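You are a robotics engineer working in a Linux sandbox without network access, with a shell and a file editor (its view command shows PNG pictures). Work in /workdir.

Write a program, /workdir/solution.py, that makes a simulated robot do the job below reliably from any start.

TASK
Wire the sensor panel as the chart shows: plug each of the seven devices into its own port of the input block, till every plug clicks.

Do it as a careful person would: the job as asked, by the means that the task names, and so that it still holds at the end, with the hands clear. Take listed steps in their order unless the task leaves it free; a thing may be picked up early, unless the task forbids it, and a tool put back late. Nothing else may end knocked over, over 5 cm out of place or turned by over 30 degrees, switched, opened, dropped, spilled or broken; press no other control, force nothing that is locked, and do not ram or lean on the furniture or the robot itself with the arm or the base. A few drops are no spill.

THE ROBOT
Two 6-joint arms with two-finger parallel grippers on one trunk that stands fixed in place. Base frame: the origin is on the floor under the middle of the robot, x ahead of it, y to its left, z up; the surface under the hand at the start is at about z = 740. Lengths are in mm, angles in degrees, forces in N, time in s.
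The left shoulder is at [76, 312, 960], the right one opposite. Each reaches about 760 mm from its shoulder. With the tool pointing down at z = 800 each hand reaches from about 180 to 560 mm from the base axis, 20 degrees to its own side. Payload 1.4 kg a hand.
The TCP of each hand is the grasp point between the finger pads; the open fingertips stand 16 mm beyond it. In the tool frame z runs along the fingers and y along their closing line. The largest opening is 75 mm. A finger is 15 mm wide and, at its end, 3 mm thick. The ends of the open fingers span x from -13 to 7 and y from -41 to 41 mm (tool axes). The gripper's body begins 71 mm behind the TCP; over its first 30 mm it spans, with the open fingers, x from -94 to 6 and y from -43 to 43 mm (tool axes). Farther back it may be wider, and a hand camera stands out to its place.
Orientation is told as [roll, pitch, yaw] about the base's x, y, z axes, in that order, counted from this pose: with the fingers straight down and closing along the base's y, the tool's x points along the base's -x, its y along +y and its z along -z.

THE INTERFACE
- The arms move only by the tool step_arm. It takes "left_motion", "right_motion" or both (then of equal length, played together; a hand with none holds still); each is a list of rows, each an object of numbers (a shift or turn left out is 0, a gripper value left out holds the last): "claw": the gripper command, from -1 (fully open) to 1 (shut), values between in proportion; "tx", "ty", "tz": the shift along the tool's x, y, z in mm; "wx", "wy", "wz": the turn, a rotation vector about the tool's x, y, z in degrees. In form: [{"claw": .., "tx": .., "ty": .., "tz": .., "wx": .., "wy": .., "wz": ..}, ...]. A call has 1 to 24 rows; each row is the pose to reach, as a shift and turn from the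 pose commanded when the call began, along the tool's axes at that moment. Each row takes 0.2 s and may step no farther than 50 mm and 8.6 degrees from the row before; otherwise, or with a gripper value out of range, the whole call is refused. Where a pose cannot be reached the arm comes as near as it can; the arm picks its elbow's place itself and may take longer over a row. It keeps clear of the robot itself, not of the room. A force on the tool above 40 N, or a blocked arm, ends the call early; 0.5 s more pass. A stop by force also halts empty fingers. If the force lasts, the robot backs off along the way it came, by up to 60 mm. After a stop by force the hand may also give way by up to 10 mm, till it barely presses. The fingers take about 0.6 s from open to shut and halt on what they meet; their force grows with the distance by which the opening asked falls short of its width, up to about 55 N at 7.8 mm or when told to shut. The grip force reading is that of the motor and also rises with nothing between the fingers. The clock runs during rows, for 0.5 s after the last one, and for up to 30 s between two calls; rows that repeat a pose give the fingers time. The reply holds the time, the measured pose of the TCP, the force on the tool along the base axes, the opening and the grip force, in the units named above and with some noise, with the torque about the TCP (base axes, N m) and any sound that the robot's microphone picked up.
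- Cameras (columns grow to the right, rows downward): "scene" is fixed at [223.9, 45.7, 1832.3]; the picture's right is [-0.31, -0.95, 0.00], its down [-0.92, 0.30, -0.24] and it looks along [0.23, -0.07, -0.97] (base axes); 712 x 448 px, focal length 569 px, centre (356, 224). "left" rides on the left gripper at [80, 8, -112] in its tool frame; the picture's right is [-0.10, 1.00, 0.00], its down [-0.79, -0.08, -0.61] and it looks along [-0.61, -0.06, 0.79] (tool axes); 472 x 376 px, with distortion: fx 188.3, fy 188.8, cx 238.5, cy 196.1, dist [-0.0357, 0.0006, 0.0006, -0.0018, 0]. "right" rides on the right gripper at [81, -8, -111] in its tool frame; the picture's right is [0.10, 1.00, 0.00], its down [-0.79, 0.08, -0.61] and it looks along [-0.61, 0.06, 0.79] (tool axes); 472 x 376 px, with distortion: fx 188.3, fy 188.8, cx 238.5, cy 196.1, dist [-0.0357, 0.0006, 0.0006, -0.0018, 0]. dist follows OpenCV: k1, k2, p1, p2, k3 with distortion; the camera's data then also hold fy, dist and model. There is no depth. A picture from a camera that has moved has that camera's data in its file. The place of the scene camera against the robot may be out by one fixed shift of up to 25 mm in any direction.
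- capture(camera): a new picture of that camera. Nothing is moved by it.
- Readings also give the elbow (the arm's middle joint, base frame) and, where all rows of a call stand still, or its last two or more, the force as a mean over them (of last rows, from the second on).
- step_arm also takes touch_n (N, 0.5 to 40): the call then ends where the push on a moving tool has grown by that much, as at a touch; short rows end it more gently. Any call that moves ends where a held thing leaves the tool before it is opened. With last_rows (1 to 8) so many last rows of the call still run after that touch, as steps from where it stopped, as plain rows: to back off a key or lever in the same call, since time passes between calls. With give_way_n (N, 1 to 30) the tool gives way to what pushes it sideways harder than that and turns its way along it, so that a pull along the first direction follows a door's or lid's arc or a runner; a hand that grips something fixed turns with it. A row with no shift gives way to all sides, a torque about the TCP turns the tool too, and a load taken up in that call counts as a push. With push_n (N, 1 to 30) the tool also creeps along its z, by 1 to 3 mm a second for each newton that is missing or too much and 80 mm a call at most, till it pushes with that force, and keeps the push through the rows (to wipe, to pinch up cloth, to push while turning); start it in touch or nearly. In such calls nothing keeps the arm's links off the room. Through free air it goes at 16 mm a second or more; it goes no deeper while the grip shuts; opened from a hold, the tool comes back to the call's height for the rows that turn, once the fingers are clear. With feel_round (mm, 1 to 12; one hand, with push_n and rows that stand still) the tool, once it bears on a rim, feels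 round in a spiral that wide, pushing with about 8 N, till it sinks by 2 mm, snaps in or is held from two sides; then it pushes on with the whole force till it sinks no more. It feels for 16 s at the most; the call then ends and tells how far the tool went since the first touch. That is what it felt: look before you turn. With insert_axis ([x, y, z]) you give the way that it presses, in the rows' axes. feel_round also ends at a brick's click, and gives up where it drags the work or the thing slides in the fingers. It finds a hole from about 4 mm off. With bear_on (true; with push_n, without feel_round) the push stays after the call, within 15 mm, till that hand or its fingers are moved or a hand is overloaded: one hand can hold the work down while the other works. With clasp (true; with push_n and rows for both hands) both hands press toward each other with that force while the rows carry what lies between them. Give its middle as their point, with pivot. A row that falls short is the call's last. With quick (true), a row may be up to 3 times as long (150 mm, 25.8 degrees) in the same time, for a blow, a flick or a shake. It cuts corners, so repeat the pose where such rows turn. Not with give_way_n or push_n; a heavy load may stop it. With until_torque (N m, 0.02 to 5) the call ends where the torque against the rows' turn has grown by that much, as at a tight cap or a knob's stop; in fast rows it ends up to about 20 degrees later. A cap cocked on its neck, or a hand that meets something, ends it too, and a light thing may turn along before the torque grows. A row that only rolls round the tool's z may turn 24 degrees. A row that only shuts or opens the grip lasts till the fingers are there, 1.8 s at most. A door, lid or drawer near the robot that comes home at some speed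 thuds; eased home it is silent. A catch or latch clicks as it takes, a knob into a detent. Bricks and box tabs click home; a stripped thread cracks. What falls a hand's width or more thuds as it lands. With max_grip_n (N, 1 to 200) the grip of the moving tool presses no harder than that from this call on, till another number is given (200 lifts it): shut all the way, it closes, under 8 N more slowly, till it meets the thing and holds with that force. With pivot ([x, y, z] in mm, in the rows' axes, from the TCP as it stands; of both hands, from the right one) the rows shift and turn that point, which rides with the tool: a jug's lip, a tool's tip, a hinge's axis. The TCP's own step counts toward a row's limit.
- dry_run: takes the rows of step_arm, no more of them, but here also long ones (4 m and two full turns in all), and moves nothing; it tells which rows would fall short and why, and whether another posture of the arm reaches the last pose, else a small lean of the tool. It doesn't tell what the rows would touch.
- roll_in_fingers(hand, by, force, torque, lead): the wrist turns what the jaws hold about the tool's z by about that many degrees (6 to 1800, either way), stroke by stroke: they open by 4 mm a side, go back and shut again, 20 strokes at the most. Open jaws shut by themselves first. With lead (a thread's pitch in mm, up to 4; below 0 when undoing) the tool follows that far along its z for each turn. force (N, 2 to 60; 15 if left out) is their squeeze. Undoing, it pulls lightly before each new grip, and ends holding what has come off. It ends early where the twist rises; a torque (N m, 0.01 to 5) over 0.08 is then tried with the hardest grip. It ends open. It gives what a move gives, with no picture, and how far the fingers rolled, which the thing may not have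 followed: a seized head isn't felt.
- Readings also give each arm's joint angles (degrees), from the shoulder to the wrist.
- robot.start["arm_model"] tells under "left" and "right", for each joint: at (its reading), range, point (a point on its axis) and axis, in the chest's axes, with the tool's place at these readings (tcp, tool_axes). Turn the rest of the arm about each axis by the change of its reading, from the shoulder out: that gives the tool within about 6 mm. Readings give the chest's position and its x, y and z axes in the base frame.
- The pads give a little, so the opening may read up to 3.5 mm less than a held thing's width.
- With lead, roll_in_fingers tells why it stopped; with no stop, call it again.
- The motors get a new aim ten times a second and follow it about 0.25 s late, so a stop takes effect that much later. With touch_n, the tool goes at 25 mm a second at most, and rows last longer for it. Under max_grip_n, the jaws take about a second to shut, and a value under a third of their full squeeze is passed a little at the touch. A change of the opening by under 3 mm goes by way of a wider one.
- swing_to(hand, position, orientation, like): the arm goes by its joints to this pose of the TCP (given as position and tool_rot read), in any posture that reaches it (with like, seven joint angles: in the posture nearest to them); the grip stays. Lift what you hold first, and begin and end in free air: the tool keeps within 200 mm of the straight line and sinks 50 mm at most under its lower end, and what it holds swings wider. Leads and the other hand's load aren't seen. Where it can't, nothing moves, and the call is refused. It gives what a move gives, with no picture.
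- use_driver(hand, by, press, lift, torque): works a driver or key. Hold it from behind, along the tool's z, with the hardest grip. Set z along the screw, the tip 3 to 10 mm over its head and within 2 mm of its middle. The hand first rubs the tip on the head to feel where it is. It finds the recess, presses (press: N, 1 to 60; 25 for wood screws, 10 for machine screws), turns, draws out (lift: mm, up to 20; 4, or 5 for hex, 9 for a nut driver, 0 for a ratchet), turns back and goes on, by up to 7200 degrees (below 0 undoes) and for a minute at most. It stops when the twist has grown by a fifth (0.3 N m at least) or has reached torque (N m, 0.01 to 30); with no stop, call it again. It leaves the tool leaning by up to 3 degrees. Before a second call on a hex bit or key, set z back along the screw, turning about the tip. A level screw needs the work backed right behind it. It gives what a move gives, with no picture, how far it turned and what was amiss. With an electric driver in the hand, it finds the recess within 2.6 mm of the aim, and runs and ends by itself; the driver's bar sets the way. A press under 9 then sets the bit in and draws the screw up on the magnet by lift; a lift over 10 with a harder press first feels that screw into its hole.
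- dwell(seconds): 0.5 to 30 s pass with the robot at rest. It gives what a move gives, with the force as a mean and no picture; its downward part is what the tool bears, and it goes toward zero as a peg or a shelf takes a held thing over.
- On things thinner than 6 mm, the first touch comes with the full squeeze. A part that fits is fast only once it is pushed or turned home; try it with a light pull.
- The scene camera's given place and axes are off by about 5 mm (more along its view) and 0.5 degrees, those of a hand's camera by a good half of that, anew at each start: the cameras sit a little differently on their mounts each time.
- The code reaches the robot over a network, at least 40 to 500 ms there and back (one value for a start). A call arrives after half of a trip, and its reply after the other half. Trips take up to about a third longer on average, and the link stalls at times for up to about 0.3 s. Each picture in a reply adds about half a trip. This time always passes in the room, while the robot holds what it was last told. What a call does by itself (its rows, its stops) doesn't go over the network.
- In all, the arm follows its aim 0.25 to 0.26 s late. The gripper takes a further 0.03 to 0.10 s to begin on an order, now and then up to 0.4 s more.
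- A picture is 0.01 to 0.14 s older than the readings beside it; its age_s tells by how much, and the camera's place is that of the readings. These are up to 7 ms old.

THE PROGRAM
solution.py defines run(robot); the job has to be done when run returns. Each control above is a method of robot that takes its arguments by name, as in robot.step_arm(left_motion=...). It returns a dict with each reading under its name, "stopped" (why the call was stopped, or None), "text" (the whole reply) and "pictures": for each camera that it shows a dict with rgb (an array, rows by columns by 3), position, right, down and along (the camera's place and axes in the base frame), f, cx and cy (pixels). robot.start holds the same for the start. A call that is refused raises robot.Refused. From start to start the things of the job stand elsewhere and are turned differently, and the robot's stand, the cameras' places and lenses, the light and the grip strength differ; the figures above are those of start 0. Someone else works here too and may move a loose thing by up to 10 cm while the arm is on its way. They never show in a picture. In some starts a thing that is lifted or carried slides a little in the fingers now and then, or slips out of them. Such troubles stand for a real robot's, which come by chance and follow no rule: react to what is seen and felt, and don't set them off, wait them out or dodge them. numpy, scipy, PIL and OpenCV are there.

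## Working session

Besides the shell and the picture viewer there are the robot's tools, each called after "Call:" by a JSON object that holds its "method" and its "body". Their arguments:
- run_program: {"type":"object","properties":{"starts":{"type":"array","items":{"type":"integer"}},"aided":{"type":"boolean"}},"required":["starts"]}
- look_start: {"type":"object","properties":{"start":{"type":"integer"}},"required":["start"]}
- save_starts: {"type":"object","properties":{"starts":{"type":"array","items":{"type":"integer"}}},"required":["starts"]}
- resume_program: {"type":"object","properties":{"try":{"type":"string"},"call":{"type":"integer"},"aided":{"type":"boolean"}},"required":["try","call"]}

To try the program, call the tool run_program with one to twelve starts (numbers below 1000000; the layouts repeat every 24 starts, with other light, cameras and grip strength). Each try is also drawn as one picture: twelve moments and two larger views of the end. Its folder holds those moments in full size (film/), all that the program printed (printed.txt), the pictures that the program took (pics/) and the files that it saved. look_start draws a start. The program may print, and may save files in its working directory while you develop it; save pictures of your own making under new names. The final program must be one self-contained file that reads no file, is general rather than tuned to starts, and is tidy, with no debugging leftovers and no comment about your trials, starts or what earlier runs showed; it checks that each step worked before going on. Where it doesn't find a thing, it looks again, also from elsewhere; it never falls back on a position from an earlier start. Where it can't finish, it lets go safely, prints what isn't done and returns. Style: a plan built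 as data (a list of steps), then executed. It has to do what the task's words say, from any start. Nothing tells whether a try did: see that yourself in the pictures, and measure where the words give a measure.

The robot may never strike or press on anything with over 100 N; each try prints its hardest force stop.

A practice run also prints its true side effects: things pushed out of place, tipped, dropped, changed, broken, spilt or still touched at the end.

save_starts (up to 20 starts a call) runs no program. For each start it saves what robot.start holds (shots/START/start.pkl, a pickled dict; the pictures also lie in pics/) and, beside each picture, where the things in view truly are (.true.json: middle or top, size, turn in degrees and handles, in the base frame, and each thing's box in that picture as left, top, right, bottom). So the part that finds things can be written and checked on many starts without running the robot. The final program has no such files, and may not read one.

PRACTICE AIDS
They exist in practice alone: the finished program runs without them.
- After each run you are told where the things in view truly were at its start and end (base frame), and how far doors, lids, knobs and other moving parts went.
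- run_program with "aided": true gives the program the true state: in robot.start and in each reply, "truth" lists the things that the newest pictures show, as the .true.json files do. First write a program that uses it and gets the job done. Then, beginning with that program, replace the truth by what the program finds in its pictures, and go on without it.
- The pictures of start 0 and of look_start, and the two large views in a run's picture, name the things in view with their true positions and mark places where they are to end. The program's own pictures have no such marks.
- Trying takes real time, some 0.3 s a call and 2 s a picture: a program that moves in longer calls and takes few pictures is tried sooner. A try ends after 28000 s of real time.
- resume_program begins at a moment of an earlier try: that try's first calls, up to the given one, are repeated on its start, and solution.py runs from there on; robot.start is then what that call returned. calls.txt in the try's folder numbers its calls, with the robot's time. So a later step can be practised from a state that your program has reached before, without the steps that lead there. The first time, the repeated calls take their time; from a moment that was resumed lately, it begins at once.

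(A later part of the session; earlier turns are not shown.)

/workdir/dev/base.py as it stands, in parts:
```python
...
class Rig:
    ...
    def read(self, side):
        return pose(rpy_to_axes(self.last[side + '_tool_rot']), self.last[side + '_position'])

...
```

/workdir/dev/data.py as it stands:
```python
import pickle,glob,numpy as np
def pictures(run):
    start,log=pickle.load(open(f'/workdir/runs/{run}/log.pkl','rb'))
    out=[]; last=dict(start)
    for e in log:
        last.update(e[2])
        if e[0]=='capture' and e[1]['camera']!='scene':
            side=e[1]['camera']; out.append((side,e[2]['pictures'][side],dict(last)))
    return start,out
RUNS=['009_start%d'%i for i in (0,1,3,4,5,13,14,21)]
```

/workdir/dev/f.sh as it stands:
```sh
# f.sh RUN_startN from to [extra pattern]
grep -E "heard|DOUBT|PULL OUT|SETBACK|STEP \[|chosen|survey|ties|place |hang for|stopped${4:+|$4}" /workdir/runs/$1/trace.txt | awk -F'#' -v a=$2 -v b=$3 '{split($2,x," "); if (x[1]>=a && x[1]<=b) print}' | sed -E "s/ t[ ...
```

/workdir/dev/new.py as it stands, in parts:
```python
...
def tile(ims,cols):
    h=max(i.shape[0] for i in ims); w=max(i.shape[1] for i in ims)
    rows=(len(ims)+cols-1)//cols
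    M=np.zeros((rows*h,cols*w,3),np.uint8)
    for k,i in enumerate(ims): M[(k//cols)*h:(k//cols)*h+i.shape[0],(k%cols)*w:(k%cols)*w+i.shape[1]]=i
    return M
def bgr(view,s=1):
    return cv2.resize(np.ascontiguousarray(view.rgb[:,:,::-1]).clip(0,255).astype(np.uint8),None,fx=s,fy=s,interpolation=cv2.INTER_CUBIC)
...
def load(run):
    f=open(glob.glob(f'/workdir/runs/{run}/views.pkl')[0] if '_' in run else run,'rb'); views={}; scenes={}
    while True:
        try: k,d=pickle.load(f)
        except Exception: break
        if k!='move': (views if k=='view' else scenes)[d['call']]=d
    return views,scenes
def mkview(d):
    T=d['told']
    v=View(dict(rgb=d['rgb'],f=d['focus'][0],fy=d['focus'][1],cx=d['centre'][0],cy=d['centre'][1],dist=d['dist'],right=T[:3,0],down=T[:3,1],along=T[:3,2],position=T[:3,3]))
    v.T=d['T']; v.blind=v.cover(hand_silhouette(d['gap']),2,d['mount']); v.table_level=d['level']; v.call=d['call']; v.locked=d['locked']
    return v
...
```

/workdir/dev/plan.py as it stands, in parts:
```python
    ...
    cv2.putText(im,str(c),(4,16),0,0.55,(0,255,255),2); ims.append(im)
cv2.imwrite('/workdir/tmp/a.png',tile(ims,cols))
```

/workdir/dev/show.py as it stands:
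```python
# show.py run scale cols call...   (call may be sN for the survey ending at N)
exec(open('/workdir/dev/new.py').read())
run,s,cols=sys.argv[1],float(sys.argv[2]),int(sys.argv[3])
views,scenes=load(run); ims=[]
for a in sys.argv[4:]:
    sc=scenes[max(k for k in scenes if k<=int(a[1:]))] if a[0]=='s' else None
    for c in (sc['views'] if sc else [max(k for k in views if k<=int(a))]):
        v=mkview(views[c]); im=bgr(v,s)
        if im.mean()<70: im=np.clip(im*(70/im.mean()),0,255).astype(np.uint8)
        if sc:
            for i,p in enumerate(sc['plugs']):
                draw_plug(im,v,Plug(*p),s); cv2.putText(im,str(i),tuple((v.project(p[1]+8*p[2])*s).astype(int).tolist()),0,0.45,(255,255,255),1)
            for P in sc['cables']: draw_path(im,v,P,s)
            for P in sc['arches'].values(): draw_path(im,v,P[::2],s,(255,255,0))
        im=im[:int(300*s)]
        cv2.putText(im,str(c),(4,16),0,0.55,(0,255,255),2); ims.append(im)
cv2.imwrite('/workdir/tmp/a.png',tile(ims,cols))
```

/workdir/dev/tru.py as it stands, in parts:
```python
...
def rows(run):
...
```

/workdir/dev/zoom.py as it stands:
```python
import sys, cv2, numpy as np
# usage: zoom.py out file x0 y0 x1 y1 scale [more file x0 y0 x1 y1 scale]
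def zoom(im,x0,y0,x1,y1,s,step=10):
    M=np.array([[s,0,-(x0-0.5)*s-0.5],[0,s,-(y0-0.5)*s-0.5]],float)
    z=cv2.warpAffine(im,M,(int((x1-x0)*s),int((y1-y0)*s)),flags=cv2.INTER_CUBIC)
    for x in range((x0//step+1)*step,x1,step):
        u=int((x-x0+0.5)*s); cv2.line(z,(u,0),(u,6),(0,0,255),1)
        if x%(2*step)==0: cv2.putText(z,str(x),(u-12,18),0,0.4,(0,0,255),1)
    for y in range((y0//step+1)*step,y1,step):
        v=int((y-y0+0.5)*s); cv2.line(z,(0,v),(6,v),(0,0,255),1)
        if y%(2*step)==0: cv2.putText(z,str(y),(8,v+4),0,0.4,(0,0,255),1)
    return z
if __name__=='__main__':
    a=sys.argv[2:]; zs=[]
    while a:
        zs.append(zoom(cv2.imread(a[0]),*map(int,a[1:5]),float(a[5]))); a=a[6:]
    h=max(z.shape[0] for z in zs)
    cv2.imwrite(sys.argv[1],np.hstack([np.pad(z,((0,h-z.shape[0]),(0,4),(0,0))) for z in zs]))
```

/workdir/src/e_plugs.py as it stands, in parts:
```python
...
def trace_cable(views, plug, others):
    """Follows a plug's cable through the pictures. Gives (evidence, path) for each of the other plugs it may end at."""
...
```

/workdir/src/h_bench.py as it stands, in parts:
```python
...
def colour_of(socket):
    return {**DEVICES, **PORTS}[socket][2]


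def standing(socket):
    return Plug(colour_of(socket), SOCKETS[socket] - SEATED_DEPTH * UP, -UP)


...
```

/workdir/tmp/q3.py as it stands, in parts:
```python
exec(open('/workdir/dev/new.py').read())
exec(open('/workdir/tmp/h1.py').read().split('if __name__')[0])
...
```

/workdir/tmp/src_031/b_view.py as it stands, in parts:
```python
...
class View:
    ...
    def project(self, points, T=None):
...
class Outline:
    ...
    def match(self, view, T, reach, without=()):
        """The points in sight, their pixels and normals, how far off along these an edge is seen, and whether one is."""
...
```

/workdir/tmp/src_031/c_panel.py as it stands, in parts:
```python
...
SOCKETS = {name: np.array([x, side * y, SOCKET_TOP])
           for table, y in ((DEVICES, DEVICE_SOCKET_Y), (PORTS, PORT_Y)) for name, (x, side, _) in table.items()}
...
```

```bash
cd /workdir; cp -r src tmp/src_032; python3 dev/sum.py 032 bad; for d in runs/032*; do echo $d $(grep -c "heard: snap\|snap" $d/trace.txt) pops $(grep -c "pop" $d/trace.txt) thud $(grep -c thud $d/trace.txt); done
```

```text
== 032_start36 
NET #69 g[72 8 10 24] z10!!#77 a finger stands on something
NET #91 g[120 0 0 20 34] !!#95 the plug is not where it was
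NET #109 g[100 15 0 24 34] z0b34d-2s0 h14/1 !!#118 unfit
SUPPLY #172 g[120 0 0 32 34] z-1b31d0s4 h14/1 !!#183 unfit
24 V #234 g[100 0 20 24 34] z6b36d-1s1 h14/4 !!#243 unfit
BIN B #297 g[63 0 0 32] z2b34d2s2 h14/1 !!#310 the plug has moved in the fingers
BIN A #474 g[61 0 0 32] z3b32d2s-1 h14/3 y-70#492(-1,0,-7)pppu44ppppppp^^!!#515 the plug does not go in
BIN C #604 g[85 0 20 20 34] z1b34d3s-1 h14/4 !!#613 unfit
BIN C #627 g[100 0 0 32 34] z0b34d1s1 h14/1 !!#636 unfit
5 #691 g[67 -8 -10 24] !!#693 the plug is not where it was
5 #707 g[100 0 0 32 34] z0b38d2s0 h14/1 !!#718 unfit
5 #735 g[59 0 0 32] z23!!#743 a finger stands on something
NEST #795 g[59 0 10 32] z-0b34d2s2 h14/-1 y80#811(5,-3,0)^(2,1,-3)COK
   ok/setbacks [14, 12] calls 892
== 032_start37 
SUPPLY #107 g[59 -8 0 32] z2b34d-1s5 h14/0 y20#126(11,0,0)^(8,-1,-3)^(7,-2,-6)^(9,0,-2)^^!!#160 the plug does not go in
SUPPLY #175 g[67 8 -10 32] z8!!#182 a finger stands on something
BIN B #272 g[59 -8 0 32] z9!!#278 a finger stands on something
1 #327 g[67 8 -10 32] z1b32d-0s0 h14/2 y-20#342(-2,1,-5)u59u51pppu54u46pppp<STOP#367>p<STOP#368>pp^^^!!#375 the plug does not go in
1 #392 g[63 0 0 32] z1b38d2s-2 h4/3 !!#402 the plug is not in the fingers
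1 !!#416 no plug can be taken
1 #470 g[73 8 0 24] z10!!#477 a finger stands on something
1 #491 g[70 -8 10 32] z3b36d2s3 h14/6 y-20#506(-1,0,-5)u53p^^!!#519 the plug does not go in
1 !!#536 no plug can be taken
BIN B z51b34d-1s2 ^^h14/1 (5,-2,0)^(1,1,-3)COK
1 #595 g[100 -15 180 20 34] z1b34d1s0 h14/0 !!#604 unfit
2 #693 g[63 0 0 32] z2b33d5s3 h14/3 y20#710(-1,-1,-6)u61u56pppu50COK
NEST #883 g[59 0 0 32] z3b32d1s-4 h14/0 y75#902(3,-3,-1)^(3,-2,-1)^(-2,0,-3)COK
   ok/setbacks [16, 10] calls 990
== 032_start38 
SUPPLY #111 g[85 -15 -20 32 34] z-1b38d-2s2 h14/1 !!#121 unfit
SUPPLY #135 g[63 0 0 32] z1b33d2s0 h14/0 y20#150(6,2,1)^(-1,0,-5)COK
   ok/setbacks [14, 1] calls 597
== 032_start39 
NET #76 g[100 15 0 20 34] z-1b34d-1s-2 h14/-1 !!#85 unfit
NET #101 g[85 0 20 32 34] z10b34d2s0 h14/0 !!#110 unfit
BIN A #387 g[59 0 0 32] z1b33d2s1 h14/0 y-75#404(3,2,0)^(-1,0,-4)COK
BIN C #470 g[63 0 0 24] z9!!#477 a finger stands on something
BIN C #489 g[59 8 0 24] z6b36d-3s0 h14/0 y-20#505(1,0,-4)pCOK
5 #526 g[63 0 10 32] z1b32d2s1 h14/2 y-20#543(6,-4,0)^(-1,0,-6)COK
   ok/setbacks [14, 3] calls 653
== 032_start40 
BIN B #188 g[59 0 0 32] z2b36d2s2 h15/0 y-20#205(1,1,-6)pCOK
2 #302 g[63 0 0 32] z0b36d2s0 h16/0 !!#314 the plug has moved in the fingers
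2 #331 g[59 0 0 32] z0b33d2s1 h14/0 y20#346(4,0,-2)^(4,0,-2)^(4,0,-2)^(4,0,-2)^^!!#387 the plug does not go in
BIN C #512 g[59 0 0 32] z1b35d2s2 h14/1 y-20#530(-1,1,-6)pCOK
   ok/setbacks [14, 2] calls 675
== 032_start41 
24 V #150 g[72 0 10 32] z7!!#157 a finger stands on something
24 V #171 g[100 0 0 24 34] z6b36d-2s1 h14/4 !!#180 unfit
BIN C #454 g[59 0 0 32] <STOP#461>z2b31d2s-2 h14/0 y-20#474(-1,0,-7)COK
5 #493 g[67 8 0 32] z2b34d-1s-2 h15/1 !!#505 the plug has moved in the fingers
NEST #553 g[59 0 0 24] z2b40d2s0 h14/6 !!#562 unfit
NEST #576 g[63 -8 0 32] z2b34d-0s-1 h14/1 y75#593(4,-4,-2)^(0,0,-2)pppu41ppppppp^^!!#625 the plug does not go in
6 #677 g[72 0 0 32] z1b35d2s2 h15/0 !!#689 the plug has moved in the fingers
   ok/setbacks [14, 6] calls 759
== 032_start42 
NETWORK #33 g[59 0 0 32] z0b32d2s3 h14/0 y-35#52(7,1,-1)^(-1,0,-6)COK
24 V #152 g[63 8 -10 32] z1b35d-0s2 h15/0 !!#166 the plug has moved in the fingers
24 V #183 g[55 0 0 32] z0b32d8s0 h14/2 y20#199(3,0,-2)^(3,0,-2)COK
VACUUM #304 g[59 0 0 32] z0b33d2s0 h14/1 y25#321(0,0,-4)pCOK
2 #341 g[63 0 -10 32] z1b33d2s1 h14/1 y20#355(-2,-1,-5)pCOK
BIN C #446 g[59 -8 0 32] z1b33d-1s3 h14/0 !!#458 the way to the socket is blocked
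6 #579 g[60 0 0 32] z-0b35d7s0 h14/1 y50#593(-1,-1,-4)pCOK
   ok/setbacks [14, 2] calls 625
== 032_start43 
NET #75 g[59 0 10 24] z14!!#81 a finger stands on something
NET #95 g[100 -15 20 20 34] z4b36d2s0 h14/3 !!#104 unfit
NET #120 g[49 0 0 32] z15b37d-1s0 h14/0 y-20#136(-8,-1,-4)pp<STOP#147>pu47^!!#155 the plug does not go in
2 #404 g[63 -8 0 32] z2b36d1s1 h14/1 y20#420(8,0,-1)^(0,0,-6)u60u53COK
NEST #595 g[59 0 0 32] z3b36d2s-2 h14/-1 y75#613(7,-3,0)^(3,3,-4)^(5,5,-3)^(8,1,-4)^^!!#644 the plug does not go in
   ok/setbacks [14, 4] calls 754
== 032_start44 
24 V #152 g[85 15 -20 32 34] z0b34d-1s1 h14/0 !!#161 unfit
BIN B #215 g[63 8 0 32] <STOP#221>z0b36d-0s-2 h14/0 y-5#233(0,0,-4)u53COK
VACUUM #294 g[59 0 0 32] z2b35d2s2 h14/1 y20#312(0,0,-3)pCOK
2 #332 g[63 0 0 32] z4b33d0s3 h14/1 y20#348(8,-1,0)^(-1,0,-5)pCOK
BIN A #377 g[59 0 0 32] z0b37d2s2 h14/0 y-75#393(0,0,-3)pppu46ppppppp^^!!#416 the plug does not go in
3 #466 g[120 0 180 32 34] z-1b32d-0s0 h14/2 !!#475 unfit
3 #489 g[120 0 180 32 34] z-1b33d-0s1 h14/1 !!#498 unfit
3 #512 g[100 0 180 32 34] z-1b36d-2s1 h15/1 !!#522 unfit
3 #536 g[100 0 180 32 34] z-1b33d-2s-1 h14/1 !!#545 unfit
3 #595 g[100 0 180 32 34] z-2b34d-2s0 h14/1 !!#605 unfit
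3 #619 g[100 0 180 32 34] z-1b35d-2s0 h14/1 !!#629 unfit
3 #643 g[100 0 180 32 34] z-2b36d-2s-2 h14/1 !!#655 unfit
3 #669 g[100 0 180 32 34] z-2b32d-2s0 h14/2 !!#679 unfit
BIN A z50b34d-1s0 ^^^h14/1 y-80#713(0,0,-3)pppu47ppppppp^^!!#735 the plug does not go in
BIN C #825 g[63 0 0 32] !!#827 the plug is out of reach
5 #883 g[100 -15 180 20 34] z-0b34d1s-1 h14/-1 !!#893 unfit
   ok/setbacks [16, 13] calls 1039
== 032_start45 
NET #69 g[53 0 0 32] z10b32d5s-3 h14/0 y-20#85(7,0,-3)^(7,0,-1)^(7,0,-2)^(7,0,-1)^^!!#122 the plug does not go in
24 V #208 g[57 0 0 32] z12!!#214 a finger stands on something
1 #300 g[67 0 0 32] z4b30d7s3 h14/-2 y-5#316(1,1,-2)u63u57pppu53u50ppppppp^^!!#349 the plug does not go in
1 #366 g[63 0 0 32] z2b35d2s-1 h14/4 h14/4 !!#378 the plug has moved in the fingers
5 #617 g[72 8 0 32] z2b33d-0s0 h14/1 y-20#631(2,0,-1)^(1,0,-1)^(1,1,-2)u61u55COK
   ok/setbacks [14, 4] calls 772
== 032_start46 
SUPPLY #110 g[70 0 180 32 34] z-1b35d-2s-1 h17/1 !!#119 unfit
BIN B #208 g[67 0 0 24] z8!!#215 a finger stands on something
1 #265 g[55 0 0 32] z9b37d2s-2 h12/-4 !!#277 the plug has moved in the fingers
1 #294 g[72 -8 0 32] z2b31d-0s-2 h4/-1 !!#303 the plug is not in the fingers
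1 #317 g[63 8 0 32] !!#321 the plug is not where it was
1 #335 g[64 -8 10 24] z3b35d4s-2 h14/1 y-20#352(-6,37,-4)^^(0,19,-1)^(1,0,-4)u59pppu47COK
BIN B #409 g[66 -8 0 32] !!#411 the plug is out of reach
BIN A #531 g[59 0 0 24] z5b34d-0s-1 h14/-1 y-75#548(-8,0,-1)^(5,0,-3)^(-9,2,-4)^(5,0,-2)^^!!#586 the plug does not go in
3 #644 g[85 0 160 32 34] z3b35d-3s-1 h16/-2 !!#654 unfit
BIN C #707 g[100 15 0 20 34] z-1b34d-1s0 h14/0 !!#716 unfit
NEST #812 g[59 0 0 32] z1b37d2s1 h14/0 !!#827 the plug has moved in the fingers
6 #886 g[63 0 0 32] z-0b28d2s1 h16/0 y20#903(6,4,0)^(3,0,-2)u57pppu55u49pCOK
   ok/setbacks [15, 10] calls 961
== 032_start47 
NETWORK #33 g[59 8 10 32] z1b34d-0s3 h14/1 y-30#51(6,3,-1)^(-4,0,-6)COK
NET #83 g[70 0 0 24] z2b34d3s0 h14/0 <STOP#93>!!#93 the lead has slipped out of the fingers
SUPPLY #138 g[72 -8 -10 32] z-1b37d-0s0 h14/2 <STOP#151>!!#151 the lead has slipped out of the fingers
SUPPLY #160 g[85 15 20 24 34] z2b35d-2s-1 h14/1 !!#170 unfit
SUPPLY #183 g[59 0 0 32] z14!!#189 a finger stands on something
SUPPLY #198 g[63 8 0 32] z7!!#204 a finger stands on something
SUPPLY #213 g[68 0 0 32] !!#215 the plug is out of reach
SUPPLY #224 g[59 0 0 32] z6b34d-1s0 h2/-2 !!#233 the plug is not in the fingers
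SUPPLY #242 g[85 15 180 32 34] z0b33d2s1 h14/-1 !!#251 unfit
1 #381 g[67 0 0 32] z2b34d2s-4 h14/0 y-20#399(-3,0,-6)u59u52pCOK
NEST #652 g[59 0 0 24] <STOP#659>z2b37d2s-2 h14/1 y75#672(-1,-1,-2)COK
6 #688 g[72 0 0 32] z1b34d2s0 h16/1 !!#700 the plug has moved in the fingers
6 #714 g[49 0 0 32] z7b32d6s0 h14/0 y20#730(4,0,-1)^(4,0,-2)^(4,4,1)^(3,0,-2)^^!!#765 the plug does not go in
   ok/setbacks [14, 10] calls 824
runs/032_start36 14 pops 0 thud 0
runs/032_start37 16 pops 2 thud 0
runs/032_start38 14 pops 0 thud 0
runs/032_start39 14 pops 0 thud 0
runs/032_start40 14 pops 0 thud 0
runs/032_start41 14 pops 0 thud 0
runs/032_start42 14 pops 0 thud 0
runs/032_start43 14 pops 0 thud 0
runs/032_start44 16 pops 2 thud 0
runs/032_start45 14 pops 0 thud 0
runs/032_start46 15 pops 1 thud 1
runs/032_start47 14 pops 0 thud 0
```

```bash
cd /workdir; ls runs/032_start36 runs/032_start36/film; cat > tmp/v1.py <<'E'
exec(open('/workdir/dev/new.py').read())
cv2.setNumThreads(1)
ims=[]
for d in sorted(glob.glob('/workdir/runs/'+sys.argv[1]+'*')):
    run=d.split('/')[-1]; views,scenes=load(run); out=[]
    for side in ('left','right'):
        sc=[s for s in scenes.values() if s['side']==side][-1]; vs=[mkview(views[k]) for k in sc['views']]; sg=1 if side=='left' else -1
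        names=[s for s in SOCKETS if SOCKETS[s][1]*sg>0 and colour_of(s)=='yellow']; ends=[standing(s) for s in names]; L={}
        for n,p in zip(names,ends):
            e,_=trace_cable(vs,p,ends); L[n]={names[k]:round(float(v[0]),2) for k,v in e.items()}
        out.append(' '.join(f"{a}>{max(L[a],key=L[a].get) if L[a] else None}:{max(L[a].values(),default=0)}" for a in names))
        if side=='right':
            v=vs[-1] if len(sys.argv)<3 else vs[int(sys.argv[2])]; uv=v.project(np.array([0,-75,60.0])); im=bgr(v,2.5); x,y=(uv*2.5).astype(int); x=int(np.clip(x,230,im.shape[1]-230)); y=int(np.clip(y,190,im.shape[0]-190))
            im=im[y-190:y+190,x-230:x+230].copy(); cv2.putText(im,run[-2:],(5,25),0,0.9,(0,0,255),2); ims.append(im)
    print(run[-2:],*out,sep=' | ')
cv2.imwrite('/workdir/tmp/a.png',tile(ims,4))
E
python3 tmp/v1.py 032
```

```text
runs/032_start36:
calls.txt
film
film.png
pics
printed.txt
solution.py
trace.txt
views.pkl

runs/032_start36/film:
00_0s.png
01_54s.png
02_105s.png
03_183s.png
04_293s.png
05_485s.png
06_682s.png
07_946s.png
08_1172s.png
09_1451s.png
10_1697s.png
11_2084s.png
36 | BIN A>None:0 BIN B>None:0 BIN C>None:0 1>None:0 3>None:0 5>None:0 | NEST>None:0 VACUUM>None:0 2>None:0 6>None:0
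37 | BIN A>None:0 BIN B>None:0 BIN C>None:0 1>None:0 3>None:0 5>None:0 | NEST>None:0 VACUUM>None:0 2>None:0 6>None:0
38 | BIN A>None:0 BIN B>None:0 BIN C>None:0 1>None:0 3>None:0 5>None:0 | NEST>None:0 VACUUM>None:0 2>None:0 6>None:0
39 | BIN A>None:0 BIN B>None:0 BIN C>None:0 1>None:0 3>None:0 5>None:0 | NEST>None:0 VACUUM>None:0 2>None:0 6>None:0
40 | BIN A>None:0 BIN B>None:0 BIN C>None:0 1>None:0 3>None:0 5>None:0 | NEST>None:0 VACUUM>None:0 2>None:0 6>None:0
41 | BIN A>None:0 BIN B>None:0 BIN C>None:0 1>None:0 3>None:0 5>None:0 | NEST>None:0 VACUUM>None:0 2>None:0 6>None:0
42 | BIN A>None:0 BIN B>None:0 BIN C>None:0 1>None:0 3>None:0 5>None:0 | NEST>None:0 VACUUM>None:0 2>None:0 6>None:0
43 | BIN A>None:0 BIN B>None:0 BIN C>None:0 1>None:0 3>None:0 5>BIN C:0.73 | NEST>None:0 VACUUM>None:0 2>None:0 6>None:0
44 | BIN A>None:0 BIN B>None:0 BIN C>None:0 1>None:0 3>None:0 5>None:0 | NEST>None:0 VACUUM>None:0 2>None:0 6>None:0
45 | BIN A>None:0 BIN B>None:0 BIN C>None:0 1>None:0 3>None:0 5>None:0 | NEST>None:0 VACUUM>None:0 2>VACUUM:0.55 6>None:0
46 | BIN A>None:0 BIN B>None:0 BIN C>None:0 1>None:0 3>None:0 5>None:0 | NEST>None:0 VACUUM>None:0 2>NEST:0.83 6>NEST:0.81
47 | BIN A>None:0 BIN B>None:0 BIN C>None:0 1>None:0 3>None:0 5>None:0 | NEST>None:0 VACUUM>None:0 2>NEST:0.78 6>None:0
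```

View /workdir/tmp/a.png

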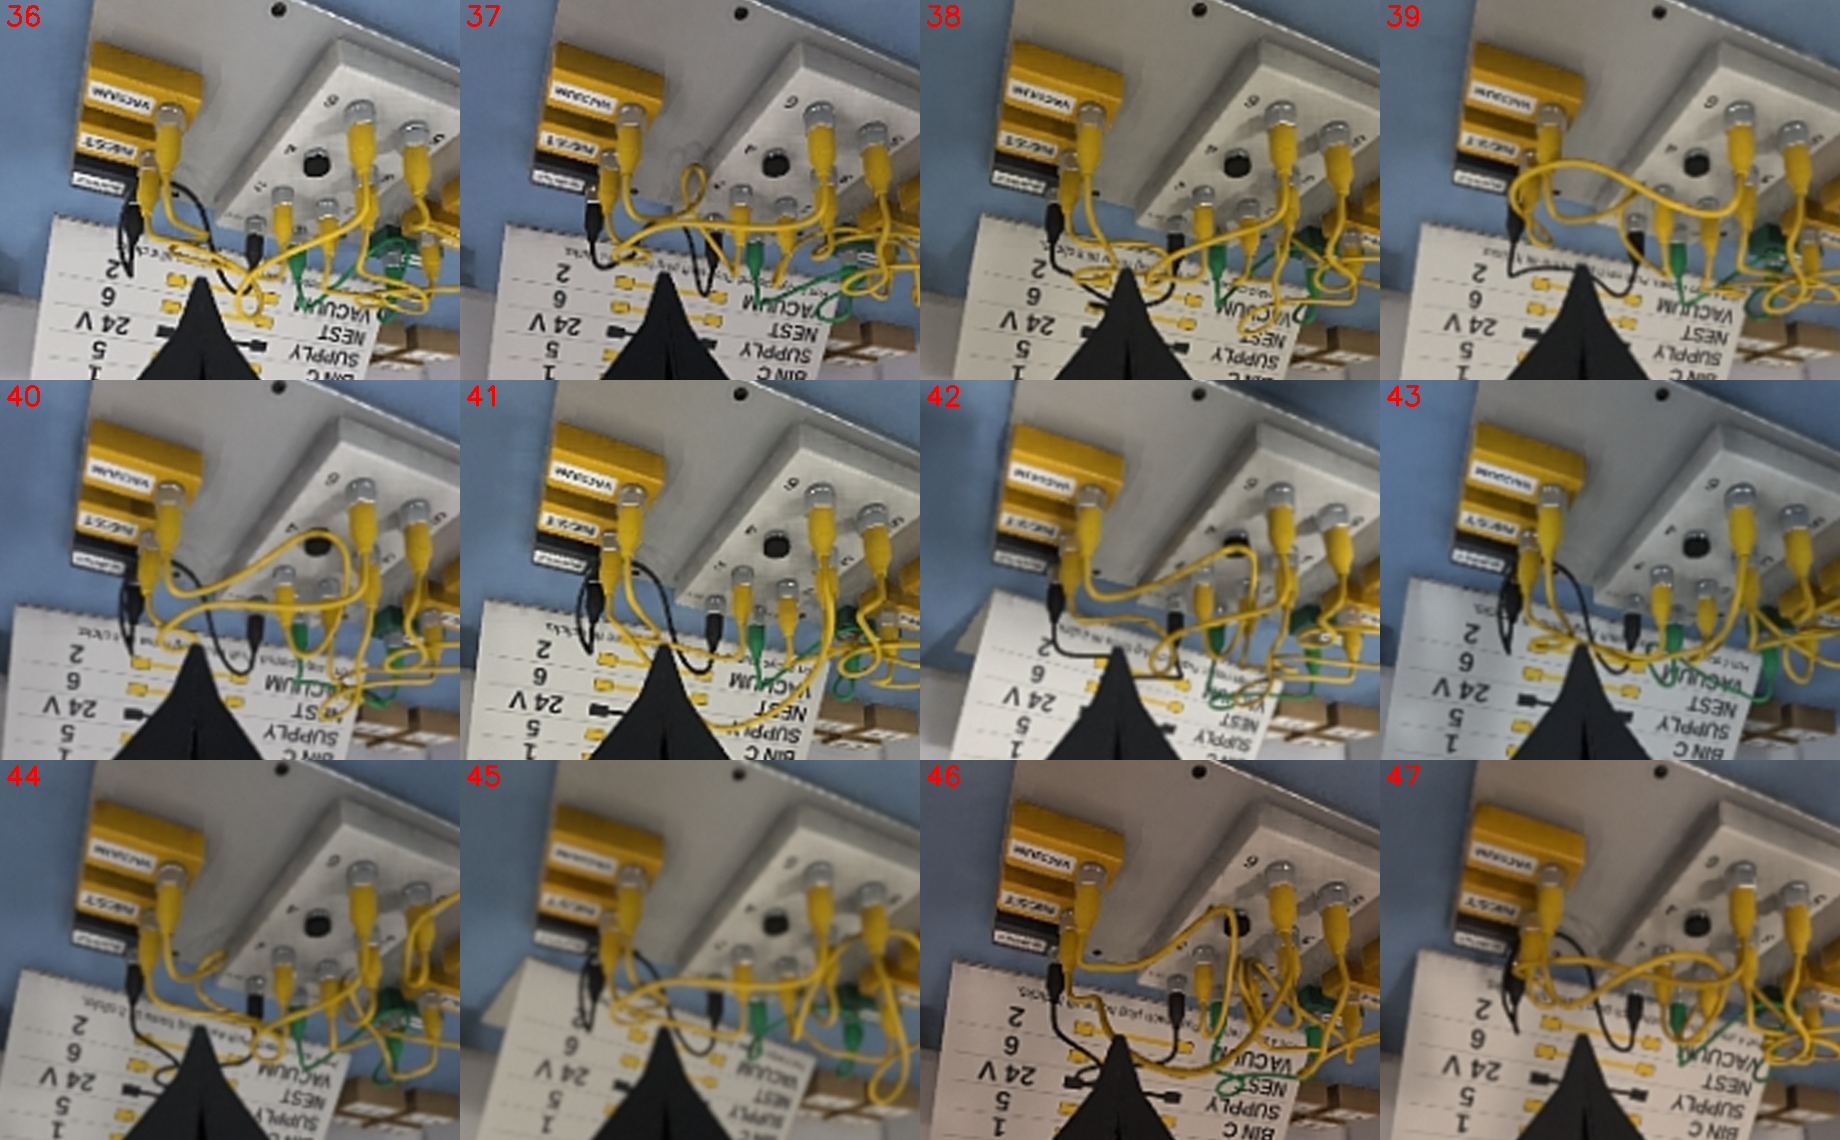

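```bash
cd /workdir; ls runs/032_start36/pics | head -5; ls runs/032_start36/pics | wc -l; ls runs/032_start36/pics | grep -v "png$" | sed 's/.*_//' | sort | uniq -c; cat > dev/pair.py <<'E'
# right-side pairing: at the last pick for port 2, the other lead's two plugs must be linked / unmoved, and be what NEST then takes
import re,glob,ast,sys,numpy as np
for d in sorted(glob.glob('/workdir/runs/'+sys.argv[1]+'*')):
    last=None; rows=[]
    for l in open(d+'/trace.txt'):
        m=re.match(r'#(\d+) t\d+ c\d+ +(.*)',l)
        if not m: continue
        c,t=m.groups(); s=re.match(r'survey (\[.*?\]) (\{.*\})',t)
        if s: last=([p for p in ast.literal_eval(s.group(1)) if p[1]=='y'],ast.literal_eval(s.group(2)))
        k=re.match(r"=== STEP \['(VACUUM|2|NEST|6)'\]",t)
        if k: rows.append((k.group(1),c,last))
    def P(name,which): 
        r=[x for x in rows if x[0]==name]; return r[which][2] if r else ([],{})
    before,at2,after=P('VACUUM',-1),P('2',-1),P('NEST',0)
    same=lambda p,Q:any(np.hypot(p[3]-q[3],p[4]-q[4])<12 for q in Q)
    left=[p for p in at2[0] if same(p,after[0])]; taken=[p for p in at2[0] if p not in left]
    lk=max([after[1].get((a[0],b[0]),0) for a in after[0] for b in after[0]]+[0])
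    print(d[-7:],'at 2:',len(at2[0]),'kept',len(left),'kept unmoved since VACUUM',sum(same(p,before[0]) for p in left),'then',len(after[0]),'linked',lk,'at 6:',len(P('6',-1)[0]))
E
python3 dev/pair.py 032
```

```text
000_left.json
000_left.png
000_right.json
000_right.png
000_scene.json
596
    194 left.json
    103 right.json
      1 scene.json
start36 at 2: 3 kept 2 kept unmoved since VACUUM 2 then 2 linked 0.91 at 6: 1
start37 at 2: 3 kept 2 kept unmoved since VACUUM 2 then 2 linked 0.88 at 6: 1
start38 at 2: 5 kept 2 kept unmoved since VACUUM 2 then 2 linked 0.89 at 6: 1
start39 at 2: 3 kept 2 kept unmoved since VACUUM 2 then 2 linked 0.83 at 6: 1
start40 at 2: 3 kept 2 kept unmoved since VACUUM 2 then 2 linked 0.82 at 6: 1
start41 at 2: 3 kept 2 kept unmoved since VACUUM 2 then 2 linked 0.84 at 6: 1
start42 at 2: 3 kept 2 kept unmoved since VACUUM 2 then 2 linked 0.85 at 6: 1
start43 at 2: 3 kept 2 kept unmoved since VACUUM 2 then 2 linked 0.66 at 6: 1
start44 at 2: 3 kept 2 kept unmoved since VACUUM 2 then 2 linked 0.72 at 6: 1
start45 at 2: 3 kept 2 kept unmoved since VACUUM 2 then 2 linked 0.66 at 6: 1
start46 at 2: 3 kept 2 kept unmoved since VACUUM 2 then 2 linked 0.9 at 6: 1
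start47 at 2: 3 kept 2 kept unmoved since VACUUM 1 then 2 linked 0.89 at 6: 1
```

```bash
cd /workdir; for a in "032_start44 390 418" "032_start44 710 737" "032_start36 490 517" "032_start41 600 627"; do echo == $a; W=150 dev/f.sh $a "before|lowered|stirred|lean|pressed|stood|pulled|back test|yaws"; done
```

```text
== 032_start44 390 418
#393 before yaw -75.0 give 0.0 tip [-6.4 0.3 7.3]
#396 lowered tip [-0.1 -0.1 -2.5] rim 0.2
#396 lean 59 surprise 0
#397 pressed 1 False F [-2.2,3.0,19.6] tip [ -1.3 0.6 -11.7] False
#398 pressed 1 True F [-6.5,6.9,23.6] tip [ 0.2 1.2 -12.5] False
#399 pressed 6 False F [-4.6,5.2,23.1] tip [ 1.2 0.8 -12.5] False
#404 stood up,lean 46 tip [ 0. 0.2 -7.1] gap 15.5
#406 pressed 3 False F [-5.8,4.6,30.7] tip [ -2.2 -5.1 -20.6] False
#407 pressed 3 True F [-10.5,7.6,27.5] tip [ 0.1 -1.3 -18.5] False
#408 pressed 9 False F [-6.0,2.8,29.7] tip [ -0.1 -4.1 -21.3] False
#409 pressed 9 True F [-9.3,7.1,28.1] tip [ 1.8 -0.5 -18.1] False
#410 pressed 15 False F [-6.0,4.8,30.2] tip [ 2.8 -4.2 -21.4] False
#411 pressed 15 True F [-7.2,5.6,24.7] tip [ 5.3 1. -13.5] False
#412 pressed -3 False F [-7.6,6.9,27.1] tip [ 1.9 -2.8 -20.2] False
#414 pulled 3 [ 5.7 1.3 -6.5]
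#415 pulled 10 [16.9 6.4 36. ]
#416 SETBACK BIN A the plug does not go in
#416 place [-34. 295. 8.] -100 7.6
== 032_start44 710 737
#713 before yaw -80.0 give 0.0 tip [-6.9 0.3 7.2]
#716 lowered tip [ 0.5 -0.2 -3.4] rim -0.6
#716 lean 55 surprise 1
#717 pressed 1 False F [-2.4,3.0,22.0] tip [ -0.5 0.4 -11.9] False
#718 pressed 1 True F [-5.5,4.6,25.3] tip [ -0.7 1.4 -14. ] False
#719 pressed 6 False F [-2.0,4.4,22.5] tip [ 0.9 0.6 -13.6] False
#723 stood up,lean 47 tip [ 0. 0.6 -8.2] gap 15.2
#725 pressed 3 False F [-2.0,2.1,27.8] tip [ -4. -3. -21.2] False
#726 pressed 3 True F [-7.8,6.4,27.2] tip [ -0.1 -0.4 -17.1] False
#727 pressed 9 False F [-3.8,2.7,29.7] tip [ -1.7 -2.8 -22.1] False
#728 pressed 9 True F [-7.4,6.7,27.2] tip [ 2.2 0.6 -15.4] False
#729 pressed 15 False F [-2.9,2.1,28.0] tip [ 1.1 -2.8 -21.6] False
#730 pressed 15 True F [-2.5,3.7,24.9] tip [ 4.9 1.2 -13.9] False
#731 pressed -3 False F [-6.3,4.7,24.5] tip [ 2.6 -0.2 -15.2] False
#733 pulled 3 [ 5.6 1.5 -7.1]
#734 pulled 10 [15.3 6.8 32.8]
#735 SETBACK BIN A the plug does not go in
#735 place [-35. 263. 8.] -160 8.9
== 032_start36 490 517
#492 before yaw -70.0 give 0.0 tip [-4.2 1.9 8.9]
#495 lowered tip [-1. 0.1 -2.4] rim 4.3
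#495 lean 60 surprise -2
#496 pressed 1 False F [-5.0,2.2,21.5] tip [ -2.7 0.7 -11.6] False
#497 pressed 1 True F [-7.4,5.4,26.2] tip [ -1.2 0.6 -13.1] False
#498 pressed 6 False F [-5.8,4.1,23.2] tip [ 2. -0.4 -13.5] False
#503 stood up,lean 44 tip [ 0. 0.2 -7.6] gap 14.9
#505 pressed 3 False F [-8.1,3.2,29.8] tip [ -3.1 -4.4 -20.2] False
#506 pressed 3 True F [-7.9,4.0,27.5] tip [ 1.1 -0.8 -18.3] False
#507 pressed 9 False F [-6.2,2.6,30.3] tip [ 0.3 -4. -22.8] False
#508 pressed 9 True F [-9.2,3.7,27.6] tip [ 3.5 -1.4 -19.9] False
#509 pressed 15 False F [-8.1,4.1,32.8] tip [ 3.2 -3.8 -23. ] False
#510 pressed 15 True F [-6.6,3.8,25.1] tip [ 6.9 0.9 -14.9] False
#511 pressed -3 False F [-7.3,4.9,26.4] tip [ 1.9 -2.9 -21.3] False
#513 pulled 3 [ 6.1 1.7 -7.2]
#514 pulled 10 [15.9 7.2 27.5]
#515 SETBACK BIN A the plug does not go in
#515 place [-35. 263. 8.] -160 7.5
== 032_start41 600 627
#600 before yaw 75.0 give 0.0 tip [-4.6 -0.2 4.7]
#603 lowered tip [-0.1 0.1 -1.4] rim 0.8
#605 stirred [-0.4 -0.1 -5.2]
#605 lean 63 surprise -1
#606 pressed 1 False F [-3.2,-4.4,20.6] tip [ 0.2 2.3 -11.2] False
#607 pressed 1 True F [-8.7,-4.6,21.9] tip [ -0.5 1.1 -11.7] False
#608 pressed 6 False F [-4.1,-4.0,22.5] tip [ 0.5 1.7 -12.3] False
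#613 stood up,lean 41 tip [ 0. -1.1 -7. ] gap 14.9
#615 pressed 3 False F [-7.2,-7.0,26.9] tip [ -3.2 2.6 -19.8] False
#616 pressed 3 True F [-5.1,-5.7,26.0] tip [ -0.9 -0.1 -14.1] False
#617 pressed 9 False F [-3.8,-2.7,28.1] tip [ -3.9 3.2 -21.8] False
#618 pressed 9 True F [-6.9,-6.9,27.4] tip [ -0. 0.6 -16.3] False
#619 pressed 15 False F [-3.8,-3.1,28.2] tip [ -2.5 3.3 -22. ] False
#620 pressed 15 True F [-9.2,-6.8,26.6] tip [ 3.1 0.1 -14.9] False
#621 pressed -3 False F [-7.3,-6.8,29.8] tip [ -0.5 5.2 -23.6] False
#623 pulled 3 [ 2.9 0. -5.7]
#624 pulled 10 [ 17. -12.5 42.3]
#625 SETBACK NEST the plug does not go in
#625 place [-131. -262. 8.] 130 8.0
```

```bash
cd /workdir; ls dev; ls -t tmp/*.py | head -40 | tr '\n' ' '; grep -l "restore(" tmp/*.py dev/*.py; cat > tmp/q4.py <<'E'
import re,glob,numpy as np,collections
def nums(s): return [float(x) for x in re.findall(r'-?\d+\.?\d*(?:e-?\d+)?',s)]
S=collections.defaultdict(list)
for d in sorted(glob.glob('/workdir/runs/032*')+glob.glob('/workdir/runs/031*')):
    first=False
    for l in open(d+'/trace.txt'):
        m=re.match(r'#(\d+) t\d+ c\d+ +(.*)',l)
        if not m: continue
        c,t=m.groups()
        if t.startswith('=== STEP ['): sock=re.findall(r"'(.*)'",t)[0]
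        if t.startswith('before'): yaw=nums(t)[0]
        if t.startswith('lean'): first=True; lean=nums(t)[0]
        if t.startswith('pressed') and first:
            first=False; n=nums(t[t.index('F ['):]); S[sock].append((t.endswith('True'),yaw,lean,*n))
np.set_printoptions(precision=1,suppress=True,linewidth=200)
for s,R in S.items():
    R=np.array(R,float); ok=R[:,0]>0
    print(s,len(R),'ok',ok.sum(),R[ok,1:].mean(0),'| fail',R[~ok,1:].mean(0) if (~ok).any() else '')
E
python3 tmp/q4.py
```

```text
arm.py
base.py
cage.py
cam0.py
crop.py
data.py
devtools.py
exp1.py
exp2.py
exp3.py
exp4.py
exp5.py
exp6.py
exp7.py
exp8.py
f.sh
held.py
kin.py
lay.py
lib.py
new.py
ov.py
pair.py
plan.py
prof.py
sheet.py
show.py
sum.py
t3.py
top.py
tr.sh
tru.py
tru2.py
vis.py
x1.py
x2.py
x3.py
x4.py
x5.py
x6.py
x7.py
x8.py
xr.sh
zoom.py
tmp/v1.py tmp/q3.py tmp/e32b.py tmp/q2.py tmp/e32.py tmp/f2.py tmp/q1.py tmp/w1.py tmp/h1.py tmp/f1.py tmp/s2.py tmp/s1.py tmp/c2.py tmp/c1.py tmp/e31.py tmp/m7.py tmp/m6.py tmp/j_actions_029.py tmp/e30.py tmp/m5.py tmp/m4.py tmp/m3.py tmp/m2.py tmp/m1.py tmp/k8.py tmp/k7.py tmp/k6.py tmp/k5.py tmp/k4.py tmp/k3.py tmp/k2.py tmp/k1.py tmp/r1.py tmp/j1.py tmp/p1.py tmp/e.py tmp/h3.py tmp/q4.py tmp/h2.py tmp/p3.py dev/devtools.py
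dev/x1.py
NETWORK 25 ok 23 [-34.3  60.1  -7.    3.   19.1  -2.3   0.  -14.8] | fail [-30.   60.5  -3.2   0.8  15.5   0.6   0.2 -11.2]
NET 25 ok 20 [-24.8  66.8 -10.5   6.   17.8  -1.5   0.5 -15.3] | fail [-23.   62.6  -7.8   4.6  18.1   1.9  -1.2 -12. ]
SUPPLY 24 ok 24 [ 20.4  60.7  -6.1  -2.   17.5  -1.1   0.1 -14.5] | fail 
24 V 24 ok 22 [ 24.3  67.   -8.   -4.7  17.1  -0.4   0.4 -14.7] | fail [ 25.   68.5  -4.1  -3.2  15.8  -0.   -1.1 -10.9]
BIN B 28 ok 27 [-19.6  59.2  -3.    1.5  17.1  -3.4  -0.8 -14.6] | fail [-20.   60.    0.8  -0.7  13.8  -1.3   0.4  -7.5]
1 27 ok 20 [-16.8  67.9  -8.1   5.3  18.7  -1.6  -0.3 -15.3] | fail [-16.4  66.7  -9.    5.3  19.4   0.4  -0.  -13. ]
VACUUM 26 ok 20 [ 20.   58.6  -2.3  -1.1  15.7  -2.4   0.8 -14.3] | fail [ 20.8  60.3   0.8   1.3  12.4  -2.3   0.6 -10. ]
2 24 ok 20 [ 17.5  65.7  -5.8  -3.1  16.8  -0.5   0.9 -14.5] | fail [ 20.   63.5  -4.9  -1.3  16.3   0.   -0.2 -10.2]
BIN A 30 ok 27 [-75.9  60.2  -4.5   2.6  21.6  -3.6   0.5 -15. ] | fail [-75.   58.   -3.2   2.7  21.   -1.5   0.6 -11.7]
3 24 ok 23 [-19.1  65.   -7.    4.8  19.4  -2.5  -0.9 -15.3] | fail [-20.   68.   -6.1   5.4  20.2   0.    1.1 -10.9]
BIN C 25 ok 18 [-23.1  61.2  -2.4   1.4  15.9  -3.3  -0.7 -13.9] | fail [-20.   59.1   0.7  -0.6  12.1  -3.2  -1.3 -11.2]
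5 26 ok 23 [-22.4  66.   -5.2   3.8  18.8  -2.7  -0.9 -14.9] | fail [-20.   71.7  -3.8   3.6  16.3  -2.5  -1.6 -11.9]
NEST 25 ok 22 [ 74.8  60.5  -3.5  -1.9  21.   -2.7  -0.6 -14.9] | fail [ 76.7  61.3  -4.   -2.6  20.2  -1.7   1.  -10.3]
6 23 ok 20 [ 20.8  68.3  -4.9  -3.4  18.3  -1.5   1.2 -14.6] | fail [ 41.7  67.   -0.7  -0.3  14.1  -1.3   1.5 -10.4]
```

```bash
cd /workdir; cat dev/x1.py; cat dev/tru2.py | head -40; W=170 dev/f.sh 032_start44 360 397 "held back|hold gap|at grip|refit|yaws|settle|before|lowered"; sed -n 375,400p runs/032_start44/calls.txt | cut -c1-120
```

```text
def _run(robot):
    job = restore(robot, '014_start16', 368)
    arm, socket, yaw = job.arms['right'], '2', 15.0
    mouth = SOCKETS[socket]
    held = Plug('yellow', np.array([33., 0, 24.5]), unit([math.sin(math.radians(63)), 0, math.cos(math.radians(63))]))
    def tip(): return rot(UP, -yaw) @ (placed(arm.tool(), held.tip) - mouth)
    def axis(): return rot(UP, -yaw) @ arm.tool()[:3, :3] @ held.axis
    def report(name, reply=None):
        before = tip(), axis()
        v = job.look(arm)
        note(name, 'F', reply and reply['right_ft_force'], 'M', reply and reply['right_torque'], 'model', *before, 'seen', v.locked, tip(), axis(), 'true', true_plug(arm, mouth + 20 * UP), 'q', arm.q, 'off', np.round(apart(arm.aim, arm.reading)))
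    arm.confirm_aim()
    report('start')
    note([t['name'] for t in _DEV['last']['truth']])
    goal = upright(held, yaw, mouth - 1.5 * heading(yaw))
    job.settle(arm, shifted(goal, 6 * UP), held.tip, [1.8, 1.0, 4])
    report('hover')
    arm.line(shifted(goal, -14 * UP), speed=0.08, free=False)
    report('lowered')
    point = placed(arm.tool(), held.tip)
    q0 = arm.joints_for(upright(held, yaw, point - 3 * UP))
    _, origins, axes = arm.chain.forward(q0)
    J = np.cross(axes, placed(inv(arm.base), point) - origins) / 1000
    for force in (6, 12, 15, 18, 20, 22, 24, 26):
        torque = J @ [0, 0, -force]
        aim = arm.aim_at(q0 + arm.YIELD * torque)
        reply = arm.send([between(arm.aim, aim, s) for s in (0.33, 0.66, 1, 1)])
        report(f'press {force}', reply)
        if 'snap' in reply['text'] or reply['cut']:
            break
    arm.relax()
    report('relaxed')
exec(open('/workdir/dev/tru.py').read().split("if __name__")[0])
run,a,b=sys.argv[1],int(sys.argv[2]),int(sys.argv[3])
line=''
for r in rows(run):
    if a<=r['c']<=b:
        t=r['tilt']-r['mytilt']
        if r['name'] in('lying','carried','before') and line: print(line); line=''
        line+=f" #{r['c']}{r['name'][:2]}[{r['e'][0]:.0f},{r['e'][1]:.0f},{r['e'][2]:.0f}|t{r['tilt']:.0f} m{r['mytilt']:.0f}]".replace('-0','0')
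print(line)
#362 lowered tip [-0.6 -0.3 -5.8] rim -0.5
#364 right F [-6.3,-3.1,15.2] gap 14.3 [heard: snap]
#377 survey [(0,y,0.79,-129,299,8,-79,0),(1,y,0.8,-94,311,8,-75,0),(2,y,0.71,53,284,8,-98,0),(3,y,0.75,11,288,8,-97,0)] {(0,1): 0.49,(1,0): 0.54,(3,2): 0.51}
#377 === STEP [BIN A]
#377 chosen [59. 0. 0. 32.]
#380 refit [0.08 0.13 0. ] 1 0 0.82 0.73
#382 refit [ 0.23 -0.06 0. ] 0 0 0.7 0.7
#382 settle [2. 1.9 0.3]
#384 at grip,tool off [2.2 2.3 0.3] tips 0.1
#384 held back 36.6 deep 2.0 side 2.1 lean 59 score 0.74
#387 hold gap 14.0 slide 0.2 score 0.51 tip [32.6 0. 28.1]
#387 hang for [-130. 223. 8.] 13.9 radius 205.0 give -20 [ 37. -23. 105. 62. 107. 24.]
#389 yaws [(-75,0,0.8),(-70,0,0.9),(-80,0,1.0),(-85,0,1.2),(-65,0,1.2),(-90,0,1.4)]
#391 hold gap 14.3 slide -1.5 score 0.31 tip [31.3 0. 27.4]
#393 settle [0.6 0.3 1.3]
#393 before yaw -75.0 give 0.0 tip [-6.4 0.3 7.3]
#396 lowered tip [-0.1 -0.1 -2.5] rim 0.2
375 802.8 s step_arm
376 805.0 s step_arm
377 805.2 s capture
378 817.7 s step_arm
379 819.4 s step_arm
380 819.6 s capture
381 821.3 s step_arm
382 821.5 s capture
383 823.1 s step_arm
384 823.3 s capture
385 824.8 s step_arm
386 826.1 s step_arm
387 826.3 s capture
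388 831.8 s step_arm
389 835.1 s step_arm
390 841.4 s step_arm
391 841.5 s capture
392 843.1 s step_arm
393 843.2 s capture
394 845.0 s step_arm
395 849.7 s step_arm
396 849.9 s capture
397 852.9 s step_arm
398 857.1 s step_arm
399 859.9 s step_arm
400 861.5 s step_arm
```

```bash
cd /workdir; python3 dev/show.py 032_start44 2 3 389 396 404 716 723 709
```

```text
(no output)
```

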